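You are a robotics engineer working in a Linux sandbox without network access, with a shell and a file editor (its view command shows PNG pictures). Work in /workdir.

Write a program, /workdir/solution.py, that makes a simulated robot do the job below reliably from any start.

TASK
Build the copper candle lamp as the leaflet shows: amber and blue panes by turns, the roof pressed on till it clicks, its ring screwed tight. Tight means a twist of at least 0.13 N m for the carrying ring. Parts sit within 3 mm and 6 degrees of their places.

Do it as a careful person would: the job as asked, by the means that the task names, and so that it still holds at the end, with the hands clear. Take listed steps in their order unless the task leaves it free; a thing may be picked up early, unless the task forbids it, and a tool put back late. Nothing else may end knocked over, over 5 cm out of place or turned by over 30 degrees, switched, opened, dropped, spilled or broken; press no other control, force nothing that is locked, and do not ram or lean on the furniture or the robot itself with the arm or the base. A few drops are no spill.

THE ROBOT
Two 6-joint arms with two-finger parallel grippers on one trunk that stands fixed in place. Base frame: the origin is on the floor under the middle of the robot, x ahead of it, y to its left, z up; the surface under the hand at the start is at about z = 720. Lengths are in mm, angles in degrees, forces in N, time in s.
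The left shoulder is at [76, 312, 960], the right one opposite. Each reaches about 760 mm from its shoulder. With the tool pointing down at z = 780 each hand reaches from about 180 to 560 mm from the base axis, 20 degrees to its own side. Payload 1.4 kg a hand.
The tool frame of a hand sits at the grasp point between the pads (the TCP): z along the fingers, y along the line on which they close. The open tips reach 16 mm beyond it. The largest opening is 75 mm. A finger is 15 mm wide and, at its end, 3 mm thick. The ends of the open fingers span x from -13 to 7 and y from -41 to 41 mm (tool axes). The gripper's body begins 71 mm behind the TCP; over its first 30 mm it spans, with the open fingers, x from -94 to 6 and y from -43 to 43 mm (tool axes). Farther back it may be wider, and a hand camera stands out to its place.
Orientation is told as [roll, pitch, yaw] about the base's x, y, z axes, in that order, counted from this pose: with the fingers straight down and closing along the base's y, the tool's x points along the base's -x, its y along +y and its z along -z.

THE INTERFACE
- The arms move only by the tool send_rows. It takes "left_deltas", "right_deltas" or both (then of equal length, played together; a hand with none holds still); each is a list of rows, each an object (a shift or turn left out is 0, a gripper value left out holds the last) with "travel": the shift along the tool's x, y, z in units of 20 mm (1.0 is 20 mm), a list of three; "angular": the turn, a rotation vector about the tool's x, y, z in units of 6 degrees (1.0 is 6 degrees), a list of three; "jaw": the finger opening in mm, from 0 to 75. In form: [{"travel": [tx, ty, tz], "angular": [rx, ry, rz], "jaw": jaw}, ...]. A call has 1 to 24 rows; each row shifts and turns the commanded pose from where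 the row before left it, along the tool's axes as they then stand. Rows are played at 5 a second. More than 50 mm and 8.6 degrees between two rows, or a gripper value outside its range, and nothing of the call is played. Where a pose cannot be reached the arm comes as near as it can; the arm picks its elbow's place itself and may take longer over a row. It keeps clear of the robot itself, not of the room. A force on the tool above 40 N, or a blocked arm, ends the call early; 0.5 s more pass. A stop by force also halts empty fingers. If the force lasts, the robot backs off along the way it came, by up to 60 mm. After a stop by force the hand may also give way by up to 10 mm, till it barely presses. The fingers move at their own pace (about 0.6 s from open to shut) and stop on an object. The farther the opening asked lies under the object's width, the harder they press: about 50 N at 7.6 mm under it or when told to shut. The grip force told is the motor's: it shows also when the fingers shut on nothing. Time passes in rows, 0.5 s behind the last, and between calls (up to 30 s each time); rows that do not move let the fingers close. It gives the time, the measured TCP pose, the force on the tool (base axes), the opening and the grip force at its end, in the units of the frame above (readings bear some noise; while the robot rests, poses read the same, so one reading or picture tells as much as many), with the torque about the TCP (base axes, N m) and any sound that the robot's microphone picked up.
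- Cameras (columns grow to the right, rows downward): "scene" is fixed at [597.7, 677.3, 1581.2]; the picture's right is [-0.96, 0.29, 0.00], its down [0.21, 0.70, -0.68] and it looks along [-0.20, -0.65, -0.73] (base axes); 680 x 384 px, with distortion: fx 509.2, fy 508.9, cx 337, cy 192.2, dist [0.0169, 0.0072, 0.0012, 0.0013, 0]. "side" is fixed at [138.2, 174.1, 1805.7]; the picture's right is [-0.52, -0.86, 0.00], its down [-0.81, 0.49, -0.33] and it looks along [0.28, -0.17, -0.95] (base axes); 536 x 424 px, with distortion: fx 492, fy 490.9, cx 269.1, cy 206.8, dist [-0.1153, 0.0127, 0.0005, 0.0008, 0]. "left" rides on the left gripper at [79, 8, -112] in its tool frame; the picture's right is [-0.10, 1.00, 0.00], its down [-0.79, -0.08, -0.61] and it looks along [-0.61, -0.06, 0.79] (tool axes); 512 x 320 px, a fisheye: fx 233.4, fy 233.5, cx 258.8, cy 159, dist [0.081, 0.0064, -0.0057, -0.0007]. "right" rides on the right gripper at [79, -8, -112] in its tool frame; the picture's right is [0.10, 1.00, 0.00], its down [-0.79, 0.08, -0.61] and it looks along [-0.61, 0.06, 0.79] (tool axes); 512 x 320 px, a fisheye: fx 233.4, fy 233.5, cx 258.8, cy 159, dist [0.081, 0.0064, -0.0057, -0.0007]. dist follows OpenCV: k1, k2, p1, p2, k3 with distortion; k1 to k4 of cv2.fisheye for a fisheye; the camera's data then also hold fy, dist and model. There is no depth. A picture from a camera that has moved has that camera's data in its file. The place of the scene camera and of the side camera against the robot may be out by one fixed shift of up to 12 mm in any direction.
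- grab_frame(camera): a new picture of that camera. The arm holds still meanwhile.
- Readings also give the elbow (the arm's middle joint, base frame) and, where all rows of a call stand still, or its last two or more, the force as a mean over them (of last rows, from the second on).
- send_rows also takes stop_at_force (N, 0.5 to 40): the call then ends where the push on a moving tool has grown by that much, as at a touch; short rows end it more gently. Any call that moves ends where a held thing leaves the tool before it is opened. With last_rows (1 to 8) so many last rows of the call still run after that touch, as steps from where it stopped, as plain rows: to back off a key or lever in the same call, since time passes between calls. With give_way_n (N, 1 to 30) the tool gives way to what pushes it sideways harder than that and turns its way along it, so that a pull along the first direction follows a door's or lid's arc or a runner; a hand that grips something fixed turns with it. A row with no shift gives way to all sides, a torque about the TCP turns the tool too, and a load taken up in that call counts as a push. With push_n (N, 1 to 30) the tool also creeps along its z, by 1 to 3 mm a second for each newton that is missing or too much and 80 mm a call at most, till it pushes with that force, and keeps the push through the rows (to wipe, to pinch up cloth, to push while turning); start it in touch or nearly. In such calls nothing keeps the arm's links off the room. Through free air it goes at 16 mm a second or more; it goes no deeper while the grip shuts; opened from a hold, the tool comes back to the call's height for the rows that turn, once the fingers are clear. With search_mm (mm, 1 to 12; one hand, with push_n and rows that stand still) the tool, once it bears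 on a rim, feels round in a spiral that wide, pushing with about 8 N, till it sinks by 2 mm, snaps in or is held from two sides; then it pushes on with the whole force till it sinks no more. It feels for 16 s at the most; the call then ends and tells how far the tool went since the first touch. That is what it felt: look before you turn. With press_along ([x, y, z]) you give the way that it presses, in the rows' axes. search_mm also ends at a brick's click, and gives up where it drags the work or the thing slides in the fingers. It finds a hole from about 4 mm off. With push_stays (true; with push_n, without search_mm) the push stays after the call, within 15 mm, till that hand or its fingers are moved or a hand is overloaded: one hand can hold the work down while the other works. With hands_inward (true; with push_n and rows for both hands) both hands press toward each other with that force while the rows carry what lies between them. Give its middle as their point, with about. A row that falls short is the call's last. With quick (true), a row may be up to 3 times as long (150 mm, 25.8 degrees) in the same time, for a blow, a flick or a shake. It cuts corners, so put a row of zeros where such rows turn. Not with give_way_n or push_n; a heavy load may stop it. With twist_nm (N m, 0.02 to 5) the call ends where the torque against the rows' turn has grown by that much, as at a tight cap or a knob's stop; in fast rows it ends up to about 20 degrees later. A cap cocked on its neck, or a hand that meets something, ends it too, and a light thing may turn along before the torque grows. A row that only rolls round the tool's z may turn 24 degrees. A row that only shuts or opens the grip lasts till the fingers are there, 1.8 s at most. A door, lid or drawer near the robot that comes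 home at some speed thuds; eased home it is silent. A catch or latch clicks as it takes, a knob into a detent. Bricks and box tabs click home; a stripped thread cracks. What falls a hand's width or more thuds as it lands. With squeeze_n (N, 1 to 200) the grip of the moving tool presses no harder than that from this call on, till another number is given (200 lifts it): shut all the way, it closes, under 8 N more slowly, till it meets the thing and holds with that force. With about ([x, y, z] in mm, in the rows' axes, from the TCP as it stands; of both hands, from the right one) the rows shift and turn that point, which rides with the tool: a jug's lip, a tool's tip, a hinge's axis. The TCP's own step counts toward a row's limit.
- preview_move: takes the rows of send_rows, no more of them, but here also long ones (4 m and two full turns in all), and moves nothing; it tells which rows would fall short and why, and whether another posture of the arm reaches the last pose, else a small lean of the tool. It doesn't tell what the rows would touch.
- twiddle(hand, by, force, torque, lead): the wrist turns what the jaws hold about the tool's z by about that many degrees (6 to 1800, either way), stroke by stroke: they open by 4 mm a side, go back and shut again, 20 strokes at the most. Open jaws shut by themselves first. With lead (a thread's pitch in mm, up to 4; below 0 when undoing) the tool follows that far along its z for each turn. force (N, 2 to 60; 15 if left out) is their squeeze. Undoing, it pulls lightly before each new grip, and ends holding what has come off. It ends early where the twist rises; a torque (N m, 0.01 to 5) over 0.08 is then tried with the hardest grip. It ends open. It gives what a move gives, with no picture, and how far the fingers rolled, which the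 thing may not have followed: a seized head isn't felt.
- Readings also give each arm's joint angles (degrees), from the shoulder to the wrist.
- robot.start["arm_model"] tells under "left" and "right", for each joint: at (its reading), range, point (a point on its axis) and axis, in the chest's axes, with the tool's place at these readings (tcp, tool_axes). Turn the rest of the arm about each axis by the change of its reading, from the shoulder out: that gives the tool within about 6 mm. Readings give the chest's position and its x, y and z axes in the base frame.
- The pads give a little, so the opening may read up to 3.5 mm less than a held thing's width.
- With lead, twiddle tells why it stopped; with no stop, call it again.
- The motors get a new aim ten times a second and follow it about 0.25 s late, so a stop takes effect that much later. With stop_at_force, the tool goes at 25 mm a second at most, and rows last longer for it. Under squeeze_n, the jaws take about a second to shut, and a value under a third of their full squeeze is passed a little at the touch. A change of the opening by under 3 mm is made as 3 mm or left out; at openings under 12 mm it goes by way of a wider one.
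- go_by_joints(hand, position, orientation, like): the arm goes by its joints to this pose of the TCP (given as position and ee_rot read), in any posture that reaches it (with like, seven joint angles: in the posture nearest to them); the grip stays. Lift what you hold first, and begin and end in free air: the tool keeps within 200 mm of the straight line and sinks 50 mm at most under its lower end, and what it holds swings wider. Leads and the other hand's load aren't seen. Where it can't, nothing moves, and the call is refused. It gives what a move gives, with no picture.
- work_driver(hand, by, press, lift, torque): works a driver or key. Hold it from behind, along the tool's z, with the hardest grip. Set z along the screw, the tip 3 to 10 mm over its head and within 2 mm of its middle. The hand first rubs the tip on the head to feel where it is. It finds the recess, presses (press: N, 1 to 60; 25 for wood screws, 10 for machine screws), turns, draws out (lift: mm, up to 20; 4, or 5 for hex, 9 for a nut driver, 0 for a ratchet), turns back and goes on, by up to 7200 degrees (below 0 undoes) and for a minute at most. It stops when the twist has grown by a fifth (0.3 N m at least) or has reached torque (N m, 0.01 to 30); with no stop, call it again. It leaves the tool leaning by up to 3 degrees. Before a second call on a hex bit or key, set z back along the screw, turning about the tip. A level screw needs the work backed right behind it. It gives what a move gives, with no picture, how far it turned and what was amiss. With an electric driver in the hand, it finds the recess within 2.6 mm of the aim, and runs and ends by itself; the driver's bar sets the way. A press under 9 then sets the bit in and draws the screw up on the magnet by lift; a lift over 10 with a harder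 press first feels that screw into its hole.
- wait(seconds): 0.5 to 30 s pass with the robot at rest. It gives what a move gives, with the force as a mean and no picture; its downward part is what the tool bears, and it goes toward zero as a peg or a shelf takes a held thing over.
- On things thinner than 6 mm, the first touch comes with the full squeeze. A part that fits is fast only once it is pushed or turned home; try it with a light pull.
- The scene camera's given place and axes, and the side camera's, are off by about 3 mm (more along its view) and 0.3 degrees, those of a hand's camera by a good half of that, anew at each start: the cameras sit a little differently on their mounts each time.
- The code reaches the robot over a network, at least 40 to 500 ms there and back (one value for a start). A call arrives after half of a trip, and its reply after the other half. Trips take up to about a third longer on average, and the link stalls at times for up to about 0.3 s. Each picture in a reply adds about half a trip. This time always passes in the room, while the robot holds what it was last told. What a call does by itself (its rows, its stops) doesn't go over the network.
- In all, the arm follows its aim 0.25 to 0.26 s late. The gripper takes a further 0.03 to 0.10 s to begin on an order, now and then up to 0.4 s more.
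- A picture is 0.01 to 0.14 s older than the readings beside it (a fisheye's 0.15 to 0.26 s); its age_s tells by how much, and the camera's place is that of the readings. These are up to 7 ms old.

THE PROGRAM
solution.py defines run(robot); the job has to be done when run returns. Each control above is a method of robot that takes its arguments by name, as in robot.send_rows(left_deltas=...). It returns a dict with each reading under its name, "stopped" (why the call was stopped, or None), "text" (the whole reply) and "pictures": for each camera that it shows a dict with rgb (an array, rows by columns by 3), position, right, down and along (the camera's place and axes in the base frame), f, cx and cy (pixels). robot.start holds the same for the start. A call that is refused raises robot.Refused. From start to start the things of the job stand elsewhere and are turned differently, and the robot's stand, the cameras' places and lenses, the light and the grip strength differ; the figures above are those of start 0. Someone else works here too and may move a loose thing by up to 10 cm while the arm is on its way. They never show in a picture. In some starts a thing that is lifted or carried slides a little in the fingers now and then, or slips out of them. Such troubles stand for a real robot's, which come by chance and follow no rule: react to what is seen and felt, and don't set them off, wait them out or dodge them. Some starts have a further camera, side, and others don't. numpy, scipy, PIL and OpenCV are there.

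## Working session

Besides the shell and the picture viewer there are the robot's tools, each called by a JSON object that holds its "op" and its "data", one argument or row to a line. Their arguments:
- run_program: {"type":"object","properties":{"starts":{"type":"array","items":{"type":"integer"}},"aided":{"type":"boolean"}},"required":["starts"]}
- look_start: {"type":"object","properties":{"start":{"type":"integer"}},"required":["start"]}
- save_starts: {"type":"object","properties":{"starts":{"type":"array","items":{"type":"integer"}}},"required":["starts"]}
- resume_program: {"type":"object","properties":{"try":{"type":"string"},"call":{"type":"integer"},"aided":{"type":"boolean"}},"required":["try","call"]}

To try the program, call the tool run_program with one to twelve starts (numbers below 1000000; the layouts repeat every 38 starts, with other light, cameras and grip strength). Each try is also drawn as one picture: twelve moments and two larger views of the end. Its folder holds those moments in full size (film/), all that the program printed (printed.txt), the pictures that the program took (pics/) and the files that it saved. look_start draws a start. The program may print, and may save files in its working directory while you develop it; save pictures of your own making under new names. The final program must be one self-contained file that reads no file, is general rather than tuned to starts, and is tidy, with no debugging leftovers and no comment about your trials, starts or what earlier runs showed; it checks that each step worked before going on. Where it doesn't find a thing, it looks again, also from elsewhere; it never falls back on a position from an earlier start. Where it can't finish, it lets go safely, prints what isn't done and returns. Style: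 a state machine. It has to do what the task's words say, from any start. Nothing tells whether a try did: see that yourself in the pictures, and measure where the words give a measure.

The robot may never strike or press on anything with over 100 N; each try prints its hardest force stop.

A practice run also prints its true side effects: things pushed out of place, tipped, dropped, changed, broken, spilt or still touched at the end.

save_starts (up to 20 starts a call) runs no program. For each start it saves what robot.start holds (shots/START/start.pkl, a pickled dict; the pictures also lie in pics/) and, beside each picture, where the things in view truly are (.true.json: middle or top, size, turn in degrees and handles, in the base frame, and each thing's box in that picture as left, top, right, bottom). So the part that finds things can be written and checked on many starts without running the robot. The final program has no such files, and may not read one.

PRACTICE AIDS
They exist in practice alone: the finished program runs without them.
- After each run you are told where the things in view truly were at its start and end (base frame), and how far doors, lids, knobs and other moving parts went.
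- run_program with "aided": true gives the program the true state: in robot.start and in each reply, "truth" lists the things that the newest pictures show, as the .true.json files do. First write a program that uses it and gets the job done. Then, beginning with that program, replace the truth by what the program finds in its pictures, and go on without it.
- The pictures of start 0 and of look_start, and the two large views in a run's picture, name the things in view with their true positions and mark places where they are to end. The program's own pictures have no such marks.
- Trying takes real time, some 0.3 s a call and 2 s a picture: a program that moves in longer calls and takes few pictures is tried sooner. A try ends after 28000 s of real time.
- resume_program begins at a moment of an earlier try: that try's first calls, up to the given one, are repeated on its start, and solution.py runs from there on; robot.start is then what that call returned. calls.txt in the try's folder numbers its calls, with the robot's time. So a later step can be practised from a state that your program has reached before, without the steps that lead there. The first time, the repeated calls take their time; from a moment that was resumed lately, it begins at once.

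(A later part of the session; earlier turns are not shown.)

```bash
cd /workdir && cat src/c_vision.py src/d_motion.py
```

```text
# ---------------------------------------------------------------- seeing

EDGE_BIAS = 0.3
ON_TABLE = (0.4, 0.4, 15, 15, 15, 1.6)
FREE = (8, 8, 8, 30, 30, 30)


def sample(image, pixels, border=cv2.BORDER_REPLICATE):
    pixels = pixels.astype(np.float32)
    return cv2.remap(image, pixels[..., 0], pixels[..., 1], cv2.INTER_LINEAR, borderMode=border)


def local_grey(rgb):
    """The colour that the grey table has in each part of a picture."""
    small = cv2.resize(rgb, None, fx=0.25, fy=0.25, interpolation=cv2.INTER_AREA).astype(np.float32) + 1
    top = small.max(2)
    pale = (top > 80) & (top < 245) & (np.ptp(small, axis=2) < 0.35 * top)
    usual = np.median(small[pale], axis=0) if pale.sum() > 200 else np.full(3, 150, np.float32)
    grey = usual
    for tolerance, blur in ((0.2, 14), (0.12, 8), (0.07, 6), (0.05, 5)):
        ratio = np.log(small / grey)
        weight = pale * np.exp(-(np.ptp(ratio, axis=2) / tolerance) ** 2 - (ratio.mean(2) / 0.25) ** 2)
        sums = cv2.GaussianBlur(np.dstack([small * weight[..., None], weight]), (0, 0), blur)
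        grey = (sums[..., :3] + 0.02 * grey) / (sums[..., 3:] + 0.02)
    brightness = grey.mean(2, keepdims=True) / usual.mean()
    return cv2.resize(grey * np.clip(brightness, 0.85, 1.25) / brightness, rgb.shape[1::-1])


class View:
    """A hand camera's picture, scaled so that the grey table is 1 in each colour."""

    def __init__(self, side, picture, calibration, play=0.0):
        self.side, self.calibration = side, calibration
        self.focal = np.array([picture["f"], picture["fy"]])
        self.middle = np.array([picture["cx"], picture["cy"]])
        self.distortion = picture["dist"]
        self.joints = solve_joints(side, picture_pose(picture) @ inverse(calibration.given_mount[side]))
        self.joints[0] -= play
        self.image = picture["rgb"].astype(np.float32) / local_grey(picture["rgb"])
        self.unhidden = 1 - cv2.dilate(cv2.medianBlur(gripper_black(self.image), 5), np.ones((3, 3)))

    @property
    def tool(self):
        return self.calibration.tool(self.side, self.joints)

    @property
    def camera(self):
        return self.tool @ self.calibration.mount(self.side)

    def pixels(self, local):
        """Where points given in the camera's own frame show in the picture."""
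        radius = np.hypot(local[..., 0], local[..., 1]) + 1e-9
        angle = np.minimum(np.arctan2(radius, local[..., 2]), 1.4)
        bent = angle * (1 + angle ** 2 * np.polyval(self.distortion[::-1], angle ** 2))
        return local[..., :2] * (bent / radius)[..., None] * self.focal + self.middle

    def without(self, things):
        """The same view, with the places where these things show counted as hidden."""
        mask, to_camera = np.zeros(self.unhidden.shape, np.uint8), inverse(self.camera)
        for thing in things:
            for piece in thing.shape.pieces:
                hull = cv2.convexHull(self.pixels(apply(to_camera @ thing.pose, piece)).astype(np.float32))
                cv2.fillConvexPoly(mask, np.round(hull).astype(np.int32), 1)
        view = copy.copy(self)
        view.unhidden = self.unhidden * (1 - cv2.dilate(mask, np.ones((5, 5))))
        return view

    def shown(self, pixels):
        """How far pixels lie in the picture and clear of the gripper."""
        return sample(self.unhidden, pixels.reshape(-1, 1, 2), cv2.BORDER_CONSTANT)[:, 0]


def silhouette(pieces, step=2.5, focal=466.0):
    """Points on the outline of convex pieces (camera frame), and the outline's direction there."""
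    axis = unit(np.vstack(pieces).mean(0))
    right = unit(np.cross([0, 1, 0], axis))
    facing = np.array([right, np.cross(axis, right), axis]).T

    def flatten(points):
        local = points @ facing
        return np.clip(focal * local[:, :2] / np.maximum(local[:, 2:], 5), -1200, 1200)

    flats = [flatten(piece) for piece in pieces]
    corner = np.vstack(flats).min(0) - 8
    mask = np.zeros((np.vstack(flats).max(0) + 9 - corner).astype(int)[::-1], np.uint8)
    starts, ends = [], []
    for piece, flat in zip(pieces, flats):
        order = cv2.convexHull(flat.astype(np.float32), returnPoints=False)[:, 0]
        cv2.fillConvexPoly(mask, np.round((flat[order] - corner) * 16).astype(np.int32), 1, shift=4)
        starts.append(piece[order])
        ends.append(piece[np.roll(order, -1)])
    starts, ends = np.vstack(starts), np.vstack(ends)
    sides = flatten(ends) - flatten(starts)
    run = np.r_[0, np.cumsum(np.linalg.norm(sides, axis=1))]
    marks = np.arange(step, run[-1], 2 * step)
    side = np.searchsorted(run, marks) - 1
    share = ((marks - run[side]) / np.diff(run)[side])[:, None]
    points = starts[side] + share * (ends - starts)[side]
    outward = unit(sides[side])[:, ::-1] * [1, -1]
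    outer = np.ones(len(points), bool)
    for away in (2, 5):
        column, row = np.round(flatten(points) + away * outward - corner).astype(int).T
        outer &= mask[row, column] == 0
    return points[outer], unit(ends - starts)[side][outer]


def nearest_edges(view, shape, pixels, normals, reach):
    """Offsets along the normals to where the shape's colour ends, and how distinct those edges are."""
    offsets = np.arange(-reach - 2.5, reach + 2.6, 0.5)
    line = pixels[:, None] + offsets[:, None] * normals[:, None]
    along = (normals[:, ::-1] * [1, -1])[:, None]
    profile = (2 * sample(view.image, line) + sample(view.image, line + along) + sample(view.image, line - along)) / 4
    share = shape.edge_colour(profile)
    slope = np.linalg.norm(profile[:, 6:-4] - profile[:, 4:-6], axis=2)
    offsets = offsets[5:-5]
    score = slope * np.clip(share[:, 1:-9] - share[:, 10:], shape.any_edge, 1) * (1 - gripper_black(profile[:, 10:]))
    score *= np.exp(-0.5 * (offsets / (0.9 * reach)) ** 2)
    rows, peak = np.arange(len(pixels))[:, None], score.argmax(1)
    for _ in range(3):
        peak = np.clip(peak, 1, len(offsets) - 2)
        before, at, after = slope[rows, peak[:, None] + [-1, 0, 1]].T
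        summit = offsets[peak] + 0.5 * np.clip(0.5 * (before - after) / np.minimum(before - 2 * at + after, -1e-6), -1, 1)
        peak = peak + np.argmax([before, at, after], axis=0) - 1
    return summit + EDGE_BIAS, ramp(score.max(1), 0.01, 0.04)


class Sighting:
    """A shape's pose, fitted to its outline in one view, starting from a guess.

    spread tells how sure the guess is: turns about and shifts along the given axes.
    support counts the outline's points that lie on an edge, match is their share of the visible ones,
    and shown is the share of the outline that is visible.
    """

    def __init__(self, view, shape, guess, spread, reaches=(6, 4, 3, 2, 2), axes=STANDING):
        self.view, self.shape, self.pose = view, shape, guess
        self.match = self.shown = self.support = 0.0
        both = np.kron(np.eye(2), axes[:3, :3])
        prior = both @ np.diag(np.array(spread, float) ** -2) @ both.T
        self.covariance = np.linalg.inv(prior)
        camera, centre, change = view.camera, apply(guess, shape.centre), np.zeros(6)
        for reach in reaches:
            local = inverse(camera) @ self.pose
            points, ways = silhouette([apply(local, piece) for piece in shape.pieces])
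            if len(points) < 8:
                return
            pixels = view.pixels(points)
            flow = np.stack([view.pixels(points + step) - pixels for step in np.eye(3) * 0.01], axis=2) * 100
            normals = unit(np.einsum("nij,nj->ni", flow, ways))[:, ::-1] * [1, -1]
            offsets, distinct = nearest_edges(view, shape, pixels, normals, reach)
            shown = view.shown(pixels + 3 * normals) * view.shown(pixels - normals)
            push = np.einsum("ni,nij->nj", normals, flow) @ camera[:3, :3].T
            slope = np.c_[np.cross(apply(camera, points) - centre - change[3:], push) * np.pi / 180, push]
            step = np.zeros(6)
            for scale in np.maximum(0.5, reach / np.array([2, 4, 6, 8])):
                weight = distinct * shown / (1 + ((offsets - slope @ step) / scale) ** 2) ** 2 / max(scale, 0.7) ** 2
                information = slope.T @ (slope * weight[:, None]) + prior
                step = np.linalg.solve(information, slope.T @ (weight * offsets) - prior @ change)
            change += step
            self.pose = shift(*change[3:]) @ turn_about(centre, change[:3]) @ guess
        self.covariance = np.linalg.inv(information)
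        self.pixels, self.on_edge = pixels, distinct * shown * (np.abs(offsets - slope @ step) < 1)
        self.shown, self.support = shown.mean(), self.on_edge.sum()
        self.match = self.support / (shown.sum() + 5)


def propose(views, shape, rests, low, high, step, count, allowed=None):
    """The resting poses between two corners of the table that best fill a shape with its colour."""
    pad, layer_height = int(130 / step), 6.0
    xs, ys = (np.arange(a - pad * step, b + pad * step, step) for a, b in zip(low, high))
    floor = np.stack(np.meshgrid(xs, ys, [TABLE], indexing="ij"), axis=-1)[:, :, 0]
    maps = [(view, inverse(view.camera), np.dstack([np.maximum(shape.colour(view.image), 0) * view.unhidden, view.unhidden]))
            for view in views]
    layers = {}

    def filled(points):
        total = 0
        for i, j, k in np.round(points / [step, step, layer_height]).astype(int):
            if k not in layers:
                sums = sum(sample(image, view.pixels(apply(to_camera, floor + UP * k * layer_height)), cv2.BORDER_CONSTANT)
                           for view, to_camera, image in maps)
                layers[k] = (sums[..., 0] + 0.05) / (sums[..., 1] + 0.2)
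            total = total + layers[k][pad + i:len(xs) - pad + i, pad + j:len(ys) - pad + j]
        return total / len(points)

    poses = [shift(*-apply(turn(z=yaw) @ rest, shape.centre)[:2]) @ turn(z=yaw) @ rest
             for rest, period in rests for yaw in range(0, period, 10)]
    scores = np.array([filled(apply(each, shape.core)) - filled(apply(each, shape.halo)) for each in poses])
    spots = floor[pad:-pad, pad:-pad]
    best, which = scores.max(0), scores.argmax(0)
    if allowed:
        best[~allowed(spots.reshape(-1, 3)).reshape(best.shape)] = 0
    found = []
    while len(found) < count and best.max() > 0.08:
        cell = np.unravel_index(best.argmax(), best.shape)
        found.append((best[cell], shift(*spots[cell]) @ poses[which[cell]]))
        best[np.linalg.norm(spots - spots[cell], axis=2) < 20] = 0
    return found


# ---------------------------------------------------------------- keeping clear

FINGER_EDGE = [(16, -8), (8, -15), (0, -22), (-10, -30), (-20, -40), (-30, -52), (-40, -70), (-50, -94)]
FINGER = np.array([(x, y, z) for z, back in FINGER_EDGE for y in (0, 3 + 0.28 * (16 - z))
                   for x in np.linspace(back, 6, int((6 - back) / 11) + 2)])
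HAND_BODY = np.vstack([np.c_[lattice(np.linspace(-78, -10, 4), np.linspace(-30, 30, 4), (-80,)), np.full(16, 18)],
                       [(-44, 0, -115, 32), (-44, 0, -145, 32), (10, 0, -110, 22), (45, 0, -115, 22),
                        (80, -10, -120, 24), (80, 10, -120, 24)]])
OPEN = 75.0
TRAIL = 2.0
PARKING = {"left": tool_pose((290, 370, 1010), 0, 10), "right": tool_pose((290, -225, 1010), 15, 10)}


def hand_spheres(tool, opening, load=None):
    """Centres and radii of spheres that cover a hand and its load."""
    finger = FINGER + [0, opening / 2, 0]
    bare = np.vstack([finger, finger * [1, -1, 1]] + ([apply(load.place, load.shape.hull)] if load else []))
    return apply(tool, np.vstack([HAND_BODY[:, :3], bare])), np.r_[HAND_BODY[:, 3], np.zeros(len(bare))]


def spheres_apart(one, other):
    """The gap between two sets of spheres; all but the fingers are to keep some room to spare."""
    sizes = one[1][:, None] + other[1]
    return (cdist(one[0], other[0]) - sizes - 12 * (sizes > 0)).min()


def solids_gauge(groups):
    """A function that gives each point's distance to the nearest of some (pose, solids) groups."""
    frames = np.array([inverse(where) for where, solids in groups for _ in solids])
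    solids = np.vstack([solids for _, solids in groups])
    turns, shifts = frames[:, :3, :3].transpose(0, 2, 1), frames[:, None, :3, 3]
    return lambda points: solid_distances(points @ turns + shifts, solids).min(0)


def settled(shape, where):
    """The nearest pose in which a shape rests on the table."""
    rests = [rest @ turn(z=yaw) for rest, _ in shape.rests for yaw in (0, 180)]
    rest = max(rests, key=lambda rest: rest[2, :3] @ where[2, :3])
    turned = (where @ inverse(rest))[:2, :2]
    level = turn(z=np.degrees(np.arctan2(turned[1, 0] - turned[0, 1], turned.trace()))) @ rest
    return shift(*(apply(where, shape.centre) - apply(level, shape.centre))[:2], TABLE) @ level


class Thing:
    """A shape at a place, which counts from the thing that it sits in, if any."""

    def __init__(self, shape, place, parent=None):
        self.shape, self.place, self.parent = shape, place, parent

    @property
    def pose(self):
        return self.parent.pose @ self.place if self.parent else self.place

    @pose.setter
    def pose(self, where):
        self.place = inverse(self.parent.pose) @ where if self.parent else where

    @property
    def centre(self):
        return apply(self.pose, self.shape.centre)

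    @property
    def lying(self):
        return tilt(self.pose) > 45


class Room:
    """What is known to stand on the table, and the bounds of the space that is known to be free."""

    def __init__(self):
        self.things, self.missing = {}, set()
        self.right, self.left, self.front, self.back = -305.0, 400.0, 360.0, 560.0
        self.top = TABLE + POST_TOP + 10

    def widen_to_things(self):
        for thing in self.things.values():
            outline = apply(thing.pose, thing.shape.hull)
            self.right = min(self.right, thing.centre[1] - 85, outline[:, 1].min() - 15)
            self.left = max(self.left, outline[:, 1].max() + 80)
            self.back = max(self.back, outline[:, 0].max())
        self.top = TABLE

    def gauge(self, ignore=(), extra=()):
        """A function that gives each point's distance to the nearest obstacle."""
        fixed = [block((170, 2000), (-2000, self.right), (0, 2000)), block((-500, 160), (-450, 450), (0, 895)),
                 block((180, 2000), (self.left, 2000), (0, TABLE + 160))]
        if "table" not in ignore:
            fixed.append(block((170, 2000), (-2000, 2000), (0, self.top)))
        leaflet = shift(self.back, 0, TABLE) @ turn(y=33)
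        groups = [(np.eye(4), fixed), (leaflet, [block((0, 500), (-2000, 2000), (-50, 340))])]
        things = [thing for name, thing in self.things.items() if name not in ignore] + list(extra)
        groups += [(thing.pose, thing.shape.solids) for thing in things]
        return solids_gauge(groups)


class Arm:
    """One arm, commanded in calibrated poses.

    The first joint has play: play is how far its motor stands ahead of the arm, lead how far it is aimed ahead.
    """

    def __init__(self, job, side):
        self.job, self.side = job, side
        self.held = self.held_name = self.held_width = None
        self.play = self.lead = 0.0
        self.aim_joints = self.joints

    def reading(self, name):
        return self.job.reply[f"{self.side}_{name}"]

    @property
    def joints(self):
        joints = solve_joints(self.side, read_pose(self.job.reply, self.side))
        joints[0] -= self.play
        return joints

    @property
    def pose(self):
        return self.job.calibration.tool(self.side, self.joints)

    @property
    def aim(self):
        return self.job.calibration.tool(self.side, self.aim_joints)

    @property
    def other(self):
        return self.job.arms["left" if self.side == "right" else "right"]

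    def joints_for(self, tool):
        return self.job.calibration.joints_for(self.side, tool)

    def margin(self, *tools):
        return min(joint_margin(self.joints_for(tool)) for tool in tools)

    def spheres(self, joints, opening, load=None):
        """Centres and radii of spheres that cover the arm, its hand and the load."""
        links, tool = arm_chain(self.side, joints + self.job.calibration.errors(self.side)[:6] + sag(joints))
        links = np.vstack([np.linspace(links[0], links[1], 5)[2:], np.linspace(links[1], links[2], 8)[1:], links[3:]])
        centres, radii = hand_spheres(tool, opening, load)
        return np.vstack([links, centres]), np.r_[np.full(len(links), 34.0), radii]

    def gauge(self, opening=None, load=None, ignore=(), extra=()):
        """A function that gives the free space round the arm at given joint angles."""
        opening = self.reading("opening") if opening is None else opening
        distances = self.job.room.gauge(ignore, extra)
        other = self.other
        centres, radii = other.spheres(other.joints, other.reading("opening"), other.held)
        keep = (radii > 0) | (np.arange(len(radii)) % 5 == 0)
        centres, radii = centres[keep], radii[keep]

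        def free_space(joints):
            points, sizes = self.spheres(joints, opening, load)
            room = (distances(points) - sizes).min()
            return room if "arm" in ignore else min(room, (cdist(points, centres) - radii - sizes[:, None]).min() - 15)
        return free_space

    # -- moving

    def resume(self):
        """Lets the next move count from where the arm is instead of where it was aimed."""
        self.aim_joints, self.lead = self.joints, self.play

    def follow(self, path, **options):
        """Plays a list of joint angles, one row each; returns why it stopped, if it did."""
        for first in range(0, len(path), 24):
            motors = [self.aim_joints + np.eye(6)[0] * self.lead]
            for joints in path[first:first + 24]:
                if abs(joints[0] - self.aim_joints[0]) > 0.01:
                    self.lead = np.copysign(HEADING_PLAY, joints[0] - self.aim_joints[0])
                self.aim_joints = joints
                motors.append(joints + np.eye(6)[0] * self.lead)
            tools = [forward(self.side, joints) for joints in motors]
            steps = [inverse(a) @ b for a, b in zip(tools, tools[1:])]
            rows = [{"travel": list(step[:3, 3] / 20), "angular": list(turn_vector(step) / 6)} for step in steps]
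            stopped = self.send(rows, [joints[0] for joints in motors], **options)
            if stopped:
                return stopped
        return None

    def send(self, rows, headings=(), **options):
        heading, self.play = self.joints[0], 0.0
        self.job.reply = self.job.robot.send_rows(**{self.side + "_deltas": rows}, **options)
        self.job.sounds.update(re.findall("[a-z]+", self.job.reply.get("heard") or ""))
        stopped, motor = self.job.reply["stopped"], self.joints[0]
        for passed in [] if stopped else [each for each in headings if abs(each - motor) > 0.5]:
            heading = np.clip(heading, passed - HEADING_PLAY, passed + HEADING_PLAY)
        self.play = np.clip(motor - heading, -HEADING_PLAY, HEADING_PLAY)
        if stopped:
            self.resume()
            self.other.resume()
        self.check_hold()
        return stopped

    def glide(self, *goals, speed=60.0, spin=25.0, rest=0, **options):
        """Moves on straight lines from the last aim through the goals."""
        path, last = [], self.aim
        for goal in goals:
            length, angle = gap(last, goal)
            count = int(np.ceil(max(5 * length / speed, 5 * angle / spin, 1)))
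            path += [self.joints_for(between(last, goal, (k + 1) / count)) for k in range(count)]
            last = goal
        if min(joint_margin(joints) for joints in path) < min(0, joint_margin(self.aim_joints)) - 1.5:
            raise Trouble(f"the {self.side} arm can't reach along its line")
        return self.follow(path + path[-1:] * rest, **options)

    def stretch(self, a, b, step, angle):
        """Joint angles from a to b, with the hand's points at most a step apart."""
        ends = [forward(self.side, a + share * (b - a)) for share in np.linspace(0, 1, 7)]
        length, turned = np.max([gap(p, q) for p, q in zip(ends, ends[1:])], axis=0) * 6.3
        count = int(np.ceil(max(length / step, turned / angle, 1)))
        return [a + (b - a) * (k + 1) / count for k in range(count)]

    def route(self, goal, free_space, wanted=22.0):
        """Corner points (joint angles) of a free way to the goal: straight, or up and over."""
        start, end = self.joints, self.joints_for(goal)
        ends = [(forward(self.side, joints), free_space(joints) - 1.5) for joints in (start, end)]
        verdicts = {}

        def free(joints):
            tool = forward(self.side, joints)
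            return free_space(joints) >= min(wanted, *(room + 0.1 * max(sum(gap(tool, at)) - 15, 0) for at, room in ends))

        def passable(a, b):
            key = (tuple(a), tuple(b))
            if key not in verdicts:
                steps = self.stretch(a, b, 10, 4)
                verdicts[key] = all(free(joints) for joints in steps[::4] + steps)
            return verdicts[key]

        def corners(joints):
            tool = forward(self.side, joints)
            inward = unit((SHOULDER[self.side] - tool[:3, 3]) * [1, 1, 0])
            moves = [up * UP + back * inward + aside * np.cross(UP, inward) for up in (30, 70, 120, 180, 240)
                     for back in (0, 40, 90, 150) for aside in (0, -70, 70)]
            found = [solve_joints(self.side, shift(*move) @ tool) for move in moves]
            return [joints] + [each for each in found if joint_margin(each) > 1.5]

        def length(way):
            return sum(np.linalg.norm((b - a) * [1, 1, 1, 0.5, 0.5, 0.3]) + 3 * np.any(a != b) for a, b in zip(way, way[1:]))

        if passable(start, end):
            return [start, end]
        ways = sorted(([start, a, b, end] for a in corners(start) for b in corners(end)), key=length)
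        neutral = np.array([-25.0 * np.sign(SHOULDER[self.side][1]), 0, 85, 70, 0, 0])
        ways = ways[:600] + [[start, a, neutral, b, end] for _, a, b, _ in ways[:600]]
        for way in ways:
            legs = list(zip(way, way[1:]))
            if all(passable(a, b) for a, b in legs[:1] + legs[:0:-1]):
                return way
        raise Trouble(f"the {self.side} arm finds no free way")

    def travel(self, goal, ignore=()):
        """Goes to a pose by a free way."""
        way = self.route(goal, self.gauge(load=self.held, ignore=ignore))
        step, angle = (22, 6) if self.held else (32, 7.5)
        path = [joints for a, b in zip(way, way[1:]) for joints in self.stretch(a, b, step, angle)]
        self.resume()
        if self.follow(path + path[-1:]):
            raise Trouble(f"the {self.side} arm was stopped on its way")

    @property
    def parked(self):
        return gap(self.pose, PARKING[self.side])[0] < 25

    def park(self):
        if not self.parked:
            self.travel(PARKING[self.side])

    def press(self, force, rows=2, **options):
        """Pushes straight down; with search_mm it feels round for the way in."""
        self.send([{}] * rows, push_n=force, press_along=list(-self.pose[2, :3]), **options)
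        self.resume()

    def nudge(self, move, speed=45.0):
        """Makes a move (base frame); a short one counts from the aim, which friction holds off the hand."""
        short = gap(move @ self.pose, self.pose)[0] < 10
        if self.glide(between(self.aim, move @ self.aim, 0.7) if short else shift(z=-TRAIL) @ move @ self.pose, speed=speed, rest=2):
            raise Trouble(f"the {self.side} arm was stopped")

    def twist(self, axis, angle, step, **options):
        """Turns clockwise about an upright axis while pressing lightly down; tells how far it went."""
        self.resume()
        start = self.pose
        path = [self.joints_for(turn_about(axis, (0, 0, -each)) @ start) for each in np.arange(step, angle + 0.1, step)]
        self.follow(path, push_n=4, press_along=list(-start[2, :3]), **options)
        self.resume()
        return -turn_vector(self.pose @ inverse(start))[2]

    # -- gripping

    def jaws(self, opening, squeeze=200):
        self.send([{"jaw": float(opening)}], squeeze_n=squeeze)
        return self.reading("opening")

    def close_on(self, handling):
        """Shuts the fingers; tells whether they stopped at the part's width."""
        return -min(5, handling.width / 2) < self.jaws(0, handling.squeeze) - handling.width < 3

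    def hold(self, name, where):
        self.held = Thing(SHAPES[name], inverse(self.pose) @ where, self)
        self.held_name, self.held_width = name, self.reading("opening")

    def release(self, by=10):
        self.held = self.held_name = None
        self.jaws(min(self.reading("opening") + by, OPEN))
        self.resume()

    def check_hold(self):
        """Notices a part that has left the fingers, and records it as missing below the hand."""
        if self.held and self.reading("opening") < max(self.held_width - 6, self.held_width / 2):
            name, room = self.held_name, self.job.room
            room.things[name] = Thing(self.held.shape, settled(self.held.shape, self.held.pose))
            room.missing.add(name)
            self.held = self.held_name = None
            raise Trouble(f"the {name} has slipped out of the fingers")

    # -- looking

    def look(self):
        picture = self.job.robot.grab_frame(camera=self.side)["pictures"][self.side]
        return View(self.side, picture, self.job.calibration, self.play)

    def viewpoints(self, target, distance, yaws=range(-90, 91, 15), leans=(0, 10, 20, 30, 40), ignore=()):
        """Free poses from which the camera sees a point beside the fingers; yaws count from the arm's own line."""
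        free_space = self.gauge(load=self.held, ignore=ignore)
        line = bearing(target - SHOULDER[self.side])
        in_tool = self.job.calibration.mount(self.side)[:3, 3] + distance * np.array([-0.35, 0.0, 0.937])
        tools = [tool_pose(target, line + yaw, lean) @ shift(*-in_tool) for yaw, lean in itertools.product(yaws, leans)]
        return [tool for tool in tools if self.margin(tool) > 3 and free_space(self.joints_for(tool)) > 20]
```

```bash
cd /workdir && cat src/e_scout.py src/f_plan.py
```

```text
# ---------------------------------------------------------------- finding the things

SURVEY_POSES = ((250, 200, -15, 0), (330, 140, 15, 15), (340, 170, -40, 15), (280, 30, -70, 5), (370, 40, -10, 20))
TABLE_CORNERS = np.array([(190.0, -490.0), (730.0, 420.0)])
JUST_GRIPPED = (0.5, 0.5, 0.5, 1.5, 2, 1.5)
FROM_OTHER_HAND = (1.5, 1.5, 1.5, 4, 4, 4)
UNMOVED = (0.05,) * 6
SLIPPED = (0.7, 6, 0.7, 5, 1, 5)
IN_RACK = (1, 1.5, 3, 4, 4, 1.2)
ON_STUD = (0.3, 0.3, 6, 1, 1, 2)
SURE = 0.3


class Scout:
    """Finds the things on the table and keeps the room's record of them up to date."""

    def __init__(self, job):
        self.job, self.calibration, self.things = job, job.calibration, job.room.things

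    def others(self, name):
        return [thing for other, thing in self.things.items() if other != name]

    def survey_views(self):
        views = []
        for arm in self.job.arms.values():
            arm.other.park()
            sign = np.sign(SHOULDER[arm.side][1])
            for x, y, yaw, lean in SURVEY_POSES:
                arm.travel(tool_pose((x, y * sign, 1000), yaw * sign, lean))
                views.append(arm.look())
        return views

    def close_view(self, target, earlier, arms, distance=220):
        """A view of a point, as unlike the earlier ones as can be; None if no arm gets one."""
        def novelty(choice):
            arm, tool = choice
            return min([gap(tool, view.tool)[1] for view in earlier if view.side == arm.side],
                       default=90 - gap(tool, arm.pose)[1] / 2) - gap(tool, arm.pose)[0] / 50

        for far in (distance, distance + 60, distance + 130):
            choices = [(arm, tool) for arm in arms for tool in arm.viewpoints(target, far)]
            if choices:
                arm, tool = max(choices, key=novelty)
                arm.other.park()
                arm.travel(tool)
                return arm.look()
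        return None

    @staticmethod
    def whole_frame(view, near, span):
        """The frame's pose from one view alone, if nearly all of it shows."""
        guesses = propose([view], FRAME, FRAME.rests, near[:2] - span, near[:2] + span, 6, 3)
        sightings = [Sighting(view, FRAME, guess, FREE, (10, 7, 5, 3, 2, 2)) for _, guess in guesses]
        sightings = [each for each in sightings if each.match > 0.6 and each.shown > 0.55 and tilt(each.pose) < 12]
        return max(sightings, key=lambda each: each.match * each.shown, default=None)

    def learn_from(self, view):
        sighting = self.whole_frame(view, self.calibration.frame()[:3, 3], 130)
        if sighting and gap(sighting.pose, self.calibration.frame())[0] > 25 and view.side in self.calibration.known:
            self.calibration.loosen_frame(50, sighting.pose)
        return bool(sighting) and self.calibration.learn(view, sighting)

    def calibrate(self, views):
        """Calibrates both arms on the frame; returns the further views taken for that."""
        first = [self.whole_frame(view, np.array([450.0, 0.0]), 250) for view in views]
        best = max(filter(None, first), key=lambda each: each.match * each.shown, default=None)
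        if not best:
            raise Trouble("the frame is nowhere to be seen")
        self.calibration.loosen_frame(50, best.pose)
        for view in sorted(views, key=lambda view: view is not best.view):
            self.learn_from(view)
        close = []
        for arm in reversed(self.job.arms.values()):
            arm.other.park()
            for _ in range(5):
                view = self.close_view(apply(self.calibration.frame(), FRAME.centre), close, [arm], 270)
                if view:
                    close.append(view)
                    self.learn_from(view)
        if len(self.calibration.known) < 2:
            raise Trouble("an arm could not be calibrated")
        self.things["frame"] = Thing(FRAME, self.calibration.frame())
        return close

    def candidates(self, views, name, shape, corners):
        """Scores and sightings of a thing's likely poses, the best first."""
        others = [thing for thing in self.others(name) if thing.parent is not self.things.get(name, False)]
        distances = solids_gauge([(thing.pose, thing.shape.solids) for thing in others])
        clear = -100 if name == "rack" else min(np.ptp(shape.hull, axis=0)[:2]) / 2 - 4
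        views = [view.without([] if name == "rack" else others) for view in views]
        found = []
        for rest in shape.rests:
            for score, guess in propose(views, shape, [rest], *corners, 4, 4, lambda spots: distances(spots + 5 * UP) > clear):
                nearest = sorted(views, key=lambda view: gap(view.camera, guess)[0])
                sightings = (Sighting(view, shape, guess, ON_TABLE) for view in nearest)
                sightings = list(itertools.islice((each for each in sightings if each.shown > 0.5), 4))
                if sightings:
                    best = max(sightings, key=lambda each: each.match * each.shown)
                    found.append((score * np.mean([each.match for each in sightings]), best))
        return sorted(found, key=lambda each: -each[0])

    def find(self, name, views, corners):
        """Finds a thing in the views, adding close ones while in doubt; returns its pose or None."""
        shape = self.things[name].shape if name in self.things else SHAPES[name]
        if name == "rack":
            shape = filled_rack_shape([slot for pane, slot in RACK_SLOTS.items()
                                       if "blue" in pane and (pane not in self.things or self.in_rack(pane))])
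        close = []
        for _ in range(4):
            found = self.candidates(views + close, name, shape, corners)
            score, best = found[0] if found else (0, None)
            if score > SURE and (len(found) < 2 or found[1][0] < 0.8 * score or gap(found[1][1].pose, best.pose)[0] < 8):
                return best.pose
            target = apply(best.pose, shape.centre) if best else np.r_[corners.mean(0), TABLE]
            close += filter(None, [self.close_view(target, close, self.job.arms.values())])
        return best.pose if best and best.match > 0.6 else None

    def in_rack(self, name):
        return self.things[name].parent is self.things["rack"]

    def table_front(self, views):
        """Where the grey table top begins."""
        xs = np.arange(150.0, 480.0, 3.0)
        floor = lattice(xs, np.arange(-220, 300, 8), (TABLE,)).reshape(len(xs), -1, 3)
        greys = seen = 0
        for view in views:
            view = view.without(self.things.values())
            pixels = view.pixels(apply(inverse(view.camera), floor))
            shown = sample(view.unhidden, pixels, cv2.BORDER_CONSTANT)
            greys = greys + (shown * (hue_saturation_value(sample(view.image, pixels))[1] < 0.2)).sum(1)
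            seen = seen + shown.sum(1)
        rise = np.convolve(greys / (seen + 1), np.r_[np.ones(5), -np.ones(5)], "valid")
        nearest = min(thing.centre[0] for thing in self.things.values())
        return min(xs[5 + rise.argmax()], nearest) if rise.max() > 1.2 else nearest

    def survey(self):
        views = self.survey_views()
        views += self.calibrate(views)
        for name in ("roof", "rack", "holder", "ring", "candle"):
            where = self.find(name, views, TABLE_CORNERS)
            if where is None:
                raise Trouble(f"the {name} is nowhere to be seen")
            self.things[name] = Thing(SHAPES[name], where)
            if name == "rack":
                self.things.update({pane: Thing(SHAPES[pane], slot, self.things[name]) for pane, slot in RACK_SLOTS.items()})
        self.job.room.front = self.table_front(views)
        self.job.room.widen_to_things()

    def search(self, name):
        """Looks for a thing round its last place, then on the whole table."""
        if name in RACK_SLOTS and self.in_rack(name):
            name = "rack"
        thing, views = self.things[name], []
        for _ in range(3):
            views += filter(None, [self.close_view(thing.centre, views, self.job.arms.values(), 280)])
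        where = self.find(name, views, thing.centre[:2] + [[-130], [130]])
        if where is None:
            where = self.find(name, self.survey_views(), TABLE_CORNERS)
        if where is None:
            raise Trouble(f"the {name} is nowhere to be seen")
        if name == "frame":
            where = where @ turn(z=60 * round((bearing(thing.pose[:3, 0]) - bearing(where[:3, 0])) / 60))
        thing.place, thing.parent = where, None

    def hiding(self, view, name):
        """The things that may stand between the camera and a thing, or share its colour."""
        thing, eye = self.things[name], view.camera[:3, 3]
        depth = np.linalg.norm(thing.centre - eye)
        found = [other for other in self.others(name) if other is not thing.parent
                 and (np.linalg.norm(other.centre - eye) < depth or other.shape.colour is thing.shape.colour)]
        return found + [arm.held for arm in self.job.arms.values() if arm.held]

    def sight(self, view, name, turned=0):
        """Brings the record of a thing up to date from a view; it may have been turned clockwise."""
        thing, view = self.things[name], view.without(self.hiding(view, name))
        guess, spread = (thing.pose, IN_RACK) if thing.parent else (settled(thing.shape, thing.pose), ON_TABLE)
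        sighting = max((Sighting(view, thing.shape, guess @ turn(z=-yaw), spread, (9, 6, 4, 3, 2, 2))
                        for yaw in np.arange(0, turned + 1, 11)), key=lambda each: each.match)
        if sighting.match < 0.45 or sighting.support < 14:
            raise Lost(name)
        thing.pose = sighting.pose
        return sighting

    def check_seated(self, arm, name):
        """Looks for a pane's top edge where it stands once the pane is home, if need be from other sides."""
        pane, views = self.things[name], [arm.look()]
        heights = np.arange(-4.5, 7.6, 0.5)
        points = lattice((0,), np.linspace(-18, 18, 19), PANE_HEIGHT + heights)
        while views[-1] and len(views) < 4:
            view = views[-1]
            pixels = view.pixels(apply(inverse(view.camera) @ pane.pose, points)).reshape(19, -1, 2)
            tint = pane.shape.colour(np.log(sample(view.image, pixels) + 0.05) / 3) * 1.8
            if np.median(tint[:, :-6] - tint[:, 6:], axis=0).max() > 0.15:
                return
            views.append(self.close_view(pane.centre, views, [arm], 190))
            if views[-1]:
                self.sight(views[-1], "frame")
        raise Lost(name)

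    def ring_on_stud(self, view, guess, turned=0):
        """Sights the lamp; returns the ring's place on it, or None if it isn't there."""
        lamp = self.sight(view, "frame", turned).pose
        guess = inverse(lamp) @ guess
        for yaws in ((0,), range(0, 180, 15)):
            guesses = [lamp @ shift(z=guess[2, 3]) @ turn(z=bearing(guess[:3, 0]) + yaw) for yaw in yaws]
            best = max((Sighting(view, RING, each, ON_STUD, (5, 4, 3, 2, 2)) for each in guesses), key=lambda each: each.support)
            if best.match > 0.5:
                place = inverse(lamp) @ best.pose
                return shift(z=place[2, 3]) @ turn(z=bearing(place[:3, 0]))
        return None

    def sight_held(self, view, arm, spread=UNMOVED):
        """Brings the record of how a part sits in the hand up to date from a view."""
        held = arm.held
        view = view.without([thing for thing in self.things.values() if thing.shape.colour is held.shape.colour is copper])
        kept = Sighting(view, held.shape, held.pose, spread, (4, 3, 2, 2), arm.pose)
        slid = Sighting(view, held.shape, held.pose, SLIPPED, (12, 8, 5, 3, 2, 2), arm.pose)
        sighting = slid if slid.match > kept.match + 0.25 else kept
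        if sighting is slid or spread is not UNMOVED:
            held.pose = sighting.pose
        return sighting


# ---------------------------------------------------------------- planning

PAD = np.array([-3.0, 0.0, 7.0])
STANDOFF = shift(z=-55)
ALL_ROUND = range(0, 360, 15)
SLOTS = [turn(z=30 + 60 * k) @ shift(SLOT_APOTHEM, 0, PANE_SEAT) for k in range(6)]
MEETINGS = np.random.default_rng(0).uniform((300, -200, 830, 0, 0, -120), (480, 200, 1000, 110, 75, 120), (1500, 6))
FIRST_STROKE = 90
HANDY = 0.2


class Handling:
    """How a part is held and where it goes.

    grips are tool poses in the part's frame, seats its poses in the lamp's frame.
    lift takes it clear of where it stood; hover is the height over its seat at which it clears the posts,
    entry the height at which it begins to go in, and drop the height at which it is let go.
    """

    def __init__(self, grips, width, squeeze, seats=(), lift=30, hover=30, entry=0.0, drop=0.0):
        self.grips, self.width, self.squeeze, self.seats = grips, width, squeeze, seats
        self.lift, self.hover, self.entry, self.drop = lift, hover, entry, drop
        self.gape = min(width + 20, 66)


def grips_at(point, yaws, leans):
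    """Tool poses, in a part's own frame, that bring the pads to either side of a point."""
    return [tool_pose(point, yaw, lean) @ shift(*-PAD) for yaw in yaws for lean in leans]


def grips_across(height, beside, asides, leans):
    """Grips from the side on a part's axis, for when it lies on the table."""
    return [shift(z=height) @ turn(z=aside) @ turn(x=-90) @ grip
            for aside in asides for grip in grips_at((0, 0, beside), (90, -90), leans)]


def seats_at(height, step):
    return [shift(z=height) @ turn(z=yaw) for yaw in range(0, 360, step)]


POST_GRIPS = [turn(z=60 * k) @ grip for k in range(6) for grip in grips_at((POST_RADIUS, 0, 106), (0, 180), (0, 12, 24, 36))]
HANDLING = {
    FRAME: Handling(POST_GRIPS, 18, 60, lift=5),
    HOLDER: Handling(grips_at((0, 0, 41), ALL_ROUND, (18, 24, 30, 36)), 30, 35, seats_at(HOLDER_SEAT, 5),
                     hover=122, entry=FLOOR_HEIGHT - HOLDER_SEAT),
    CANDLE: Handling(grips_at((0, 0, 44), ALL_ROUND, (10, 18, 26, 34)), 22, 15, seats_at(CANDLE_SEAT, 5),
                     hover=94, entry=HOLDER_SEAT + HOLDER_HEIGHT - CANDLE_SEAT),
    ROOF: Handling(grips_at((0, 0, 74), range(0, 360, 10), (0, 15, 25, 35, 45)), 28, 60, seats_at(ROOF_SEAT, 60),
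                   entry=POST_TOP - ROOF_SEAT),
    ROOFED_FRAME: Handling(grips_at((0, 0, ROOF_SEAT + 75), range(0, 360, 10), (10, 17, 24)), 28, 60, lift=40),
    RING: Handling(grips_at((0, 0, EYE_CENTRE + 4), (0, 180), (10, 20, 30, 40)), 2 * EYE_WIRE, 40, seats_at(RING_SEAT, 10),
                   lift=42, entry=ROOF_SEAT + STUD_TOP - RING_SEAT),
    **{shape: Handling(grips_at((0, 0, PANE_HEIGHT - 8), (0, 180), (0, 8, 16, 24, 32)), PANE_WIDTH, 18,
                       lift=100, hover=114, entry=POST_TOP - PANE_SEAT, drop=26) for shape in PANE.values()},
}
LYING = {RING: Handling(grips_across(1.5, 3, (-16, 0, 16), range(-36, 37, 12)), 22, 40)}
RING_BY_RIM = Handling(grips_at((0, 0, EYE_CENTRE), (90, 270), (10, 20, 30, 40)), 2 * (EYE_RADIUS + EYE_WIRE) - 1, 40, lift=46)

Plan = collections.namedtuple("Plan", "rating name arm grip seats meeting spot", defaults=(0,) + (None,) * 6)


def best_of(plans):
    return max([Plan(), *plans], key=lambda plan: plan.rating)


def handling_of(thing):
    return (LYING if thing.lying else HANDLING)[thing.shape]


def comfort(arm, tools, free_space):
    """How well an arm passes through some poses, from 0 to 1; below zero if it can't."""
    joints = [arm.joints_for(tool) for tool in tools]
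    margin = min(joint_margin(each) for each in joints) - 1
    if margin < 0:
        return margin
    room = min(free_space(each) for each in joints) - 1
    if room < 0:
        return room
    return np.sqrt(min(margin, 25) / 25 * min(room, 12) / 12) * np.cos(np.radians(joints[0][5]) / 3)


class Planner:
    """Chooses arms, grips and places."""

    def __init__(self, job):
        self.arms, self.room, self.things = list(job.arms.values()), job.room, job.room.things

    def rate_pick(self, arm, name):
        """A function that rates a grip on a thing where it stands."""
        thing = self.things[name]
        handling = handling_of(thing)
        free_space = arm.gauge(handling.gape, ignore=(name, "arm"))

        def rate(grip):
            tool = thing.pose @ grip
            return max(comfort(arm, [tool, tool @ STANDOFF, shift(z=handling.lift) @ tool], free_space), 0)
        return rate

    def rate_place(self, arm, name):
        """A function that rates a grip and a seat for putting a part in."""
        frame, shape = self.things["frame"].pose, SHAPES[name]
        handling = HANDLING[shape]
        free_space, known = arm.gauge(handling.width + 8, ignore=(name, "arm")), {}

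        def rate(grip, seat):
            hand = seat @ grip
            key = tuple(np.round(hand, 2).ravel())
            if key not in known:
                moves = [shift(z=z) for z in np.linspace(handling.drop, handling.hover, 4)]
                if shape is RING:
                    moves += [turn(z=-share * FIRST_STROKE) for share in (0.5, 1)]
                between_posts = shape in (HOLDER, CANDLE) and abs(wrap(bearing(hand[:3, 1]), 60)) > 8
                known[key] = 0 if between_posts else max(comfort(arm, [frame @ move @ hand for move in moves], free_space), 0)
            return known[key]
        return rate

    def picks(self, name):
        """All the ways of picking a thing up."""
        grips = handling_of(self.things[name]).grips
        plans = [Plan(rating, name, arm, grip) for arm in self.arms
                 for grip, rating in zip(grips, map(self.rate_pick(arm, name), grips))]
        return [plan for plan in plans if plan.rating > 0]

    def fitting(self, name, seats):
        """The best way of taking a part to one of its seats."""
        rates = {arm: self.rate_place(arm, name) for arm in self.arms}

        def placing(arm, grip):
            return max(rates[arm](grip, seat) for seat in seats)

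        if not self.things[name].lying:
            return best_of(plan._replace(rating=plan.rating * placing(plan.arm, plan.grip), seats=seats) for plan in self.picks(name))
        takes = {arm: [Plan(placing(arm, grip), name, arm, grip) for grip in HANDLING[SHAPES[name]].grips] for arm in self.arms}
        plans = [plan._replace(rating=plan.rating * best_of(takes[plan.arm.other]).rating) for plan in self.picks(name)]
        for plan in sorted(plans, key=lambda plan: -plan.rating):
            meeting = self.meeting(plan, takes[plan.arm.other])
            if meeting:
                return plan._replace(seats=seats, meeting=meeting)
        return Plan()

    def meeting(self, pick, takes):
        """The giver's pose and the taker's grip for passing a part from hand to hand; None if there are none."""
        giver, taker = pick.arm, pick.arm.other
        gapes = LYING[SHAPES[pick.name]].gape, HANDLING[SHAPES[pick.name]].gape
        hand = hand_spheres(pick.grip, gapes[0])
        takes = [take for take in takes if take.rating > 0 and spheres_apart(hand, hand_spheres(take.grip, gapes[1])) > 4]
        inward, choices = -np.sign(SHOULDER[giver.side][1]), []
        for *at, yaw, lean, roll in MEETINGS if takes else ():
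            tool = tool_pose(at, inward * yaw, lean) @ turn(z=roll)
            margin = min(giver.margin(tool, tool @ STANDOFF), 25)
            for take in takes if margin > 8 else ():
                other = tool @ inverse(pick.grip) @ take.grip
                score = take.rating * min(margin, taker.margin(other, other @ STANDOFF) - 3) * (1300 - at[2])
                choices.append((score, tool, other, take.grip))
        distances = self.room.gauge()
        for score, tool, other, grip in sorted(choices, key=lambda choice: -choice[0]):
            both = giver.spheres(giver.joints_for(tool), gapes[0]), taker.spheres(taker.joints_for(other), gapes[1])
            if score > 0 and spheres_apart(*both) > 3 and all((distances(centres) - radii).min() > 35 for centres, radii in both):
                return tool, grip
        return None

    def pane(self, left):
        """The plan for the first of the panes that are left, rated by the hardest of them."""
        filled = {round((bearing(self.things[name].place[:3, 3]) - 30) / 60) % 6: name for name in RACK_SLOTS if name not in left}
        empty = [k for k in range(6) if k not in filled]
        plans = {(name, k): self.fitting(name, [SLOTS[k], SLOTS[k] @ turn(z=180)]) for name in left for k in empty}
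        schemes = [[plans[pair] for pair in zip(left, order)] for order in itertools.permutations(empty)
                   if len({(k + ("blue" in name)) % 2 for k, name in [*zip(order, left), *filled.items()]}) == 1]
        best = max(schemes, key=lambda scheme: sorted(plan.rating for plan in scheme))
        return best[0]._replace(rating=min(plan.rating for plan in best))

    def part(self, left):
        """The plan for the first of the parts that are left."""
        if left[0] not in RACK_SLOTS:
            return self.fitting(left[0], HANDLING[SHAPES[left[0]]].seats)
        plan = self.pane([name for name in left if name in RACK_SLOTS])
        if self.can_slide(left) and plan.rating > 0:
            return plan._replace(rating=min(plan.rating, self.outlook("roof"), self.outlook("ring")))
        return plan

    @staticmethod
    def can_slide(left):
        """The frame is slid by a post, which the fingers can't get round once panes are in."""
        return set(RACK_SLOTS) <= set(left)

    def outlook(self, name):
        """How well the handier arm could put a part in, wherever that part now stands."""
        handling = HANDLING[SHAPES[name]]
        return max(rate(grip, seat) for rate in (self.rate_place(arm, name) for arm in self.arms)
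                   for grip in handling.grips for seat in handling.seats)

    def pressing(self):
        """The plan for pressing on the roof's knob: the wrist gives the least where the hand leans the least."""
        plan = best_of(pick._replace(rating=pick.rating * pick.grip[2, 2] ** 16) for pick in self.picks("frame"))
        if plan.arm is None:
            raise Trouble("no hand can press the roof on")
        return plan._replace(seats=HANDLING[ROOF].seats)

    def stroke(self):
        """The arm, handling, grip and angle for the next turn of the ring."""
        ring, strokes = self.things["ring"].pose, []
        for arm, handling in itertools.product(self.arms, (HANDLING[RING], RING_BY_RIM)):
            free_space = arm.gauge(handling.gape, ignore=("ring", "arm"))
            for grip in handling.grips:
                rating, way = 1, gap(arm.pose, ring @ grip)[0]
                for angle in range(0, 181, 15):
                    tool = ring @ turn(z=-angle) @ grip
                    rating = min(rating, comfort(arm, [tool, shift(z=handling.lift) @ tool], free_space))
                    if rating > 0 and angle:
                        strokes.append((angle * rating / (200 + way), arm, handling, grip, angle))
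        if not strokes:
            raise Trouble("no hand can turn the ring")
        return max(strokes, key=lambda stroke: stroke[0])[1:]

    # -- handier places

    def free_spots(self, shape, ignore=()):
        """Points of the table near the robot that have room for a shape, in mixed order."""
        spots = lattice(np.arange(max(self.room.front + 50, 280), 520, 30), np.arange(self.room.right + 130, 300, 30), (TABLE,))
        room = self.room.gauge(ignore=("table", *ignore))(spots + 10 * UP)
        return np.random.default_rng(0).permutation(spots[room > 45 + np.ptp(shape.hull[:, 0]) / 2])

    def moving(self, left):
        """A way of setting the next part down where it is handier."""
        thing, picks = self.things[left[0]], self.picks(left[0])
        here, middle, best = thing.pose, thing.centre, Plan()
        for spot, yaw in zip(self.free_spots(thing.shape, left[:1])[:25], itertools.cycle((0, 40, -40, 80, -80))):
            thing.pose = shift(*spot[:2]) @ turn(z=yaw) @ shift(*-middle[:2]) @ here
            rates = {arm: self.rate_pick(arm, left[0]) for arm in self.arms}
            plan = best_of(pick._replace(rating=pick.rating * rates[pick.arm](pick.grip), spot=thing.pose) for pick in picks)
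            if plan.rating > best.rating:
                best = best_of([best, plan._replace(rating=plan.rating * self.part(left).rating)])
        thing.pose = here
        return best

    def frame_spots(self):
        """Free places that the frame can be slid to, the handiest first."""
        frame = self.things["frame"]
        here = frame.pose[:3, 3] * [1, 1, 0] + TABLE * UP
        others = {name: thing for name, thing in self.things.items() if frame not in (thing, thing.parent)}
        distances = solids_gauge([(thing.pose, thing.shape.solids) for thing in others.values()])
        spots = lattice(np.arange(max(self.room.front + 72, 290), 560, 8), np.arange(-200, 280, 8), (TABLE,))
        room = distances(np.linspace(here, spots, 15).reshape(-1, 3) + 10 * UP).reshape(15, -1)
        free = (room[-1] > 92) & (room.min(0) > min(86, room[0, 0] - 1))
        far = {side: np.linalg.norm((spots - shoulder)[:, :2], axis=1) for side, shoulder in SHOULDER.items()}
        cost = np.maximum(far["left"] - 400, 0) + np.maximum(far["right"] - 510, 0) + 0.1 * np.linalg.norm(spots - here, axis=1)
        for name in others.keys() & {"holder", "candle", "ring"}:
            cost += np.maximum(150 - np.linalg.norm(spots - others[name].centre, axis=1), 0)
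        yaw = bearing(frame.pose[:3, 0])
        return [shift(*spot) @ turn(z=yaw + wrap(bearing(spot - SHOULDER["left"]) + 30 - yaw, 60))
                for spot in spots[free][np.argsort(cost[free])][:40:4]]

    def sliding(self, left):
        """A way of sliding the frame to a handier place, rated by the plan for the next part from there."""
        frame, picks = self.things["frame"], self.picks("frame") if self.can_slide(left) else []
        inside = [name for name, thing in self.things.items() if frame in (thing, thing.parent)]
        free_space = {arm: arm.gauge(HANDLING[FRAME].gape, ignore=(*inside, "arm")) for arm in self.arms}
        here, best = frame.pose, Plan()
        for spot in self.frame_spots():
            way = [between(here, spot, share) for share in (0.3, 0.6, 1)] + [shift(z=30) @ spot]
            plan = best_of(pick._replace(rating=pick.rating * comfort(pick.arm, [each @ pick.grip for each in way], free_space[pick.arm]))
                           for pick in picks)
            if plan.rating > 0:
                frame.pose = spot
                best = best_of([best, plan._replace(rating=self.part(left).rating, spot=spot)])
                frame.pose = here
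                if best.rating > HANDY:
                    break
        return best
```

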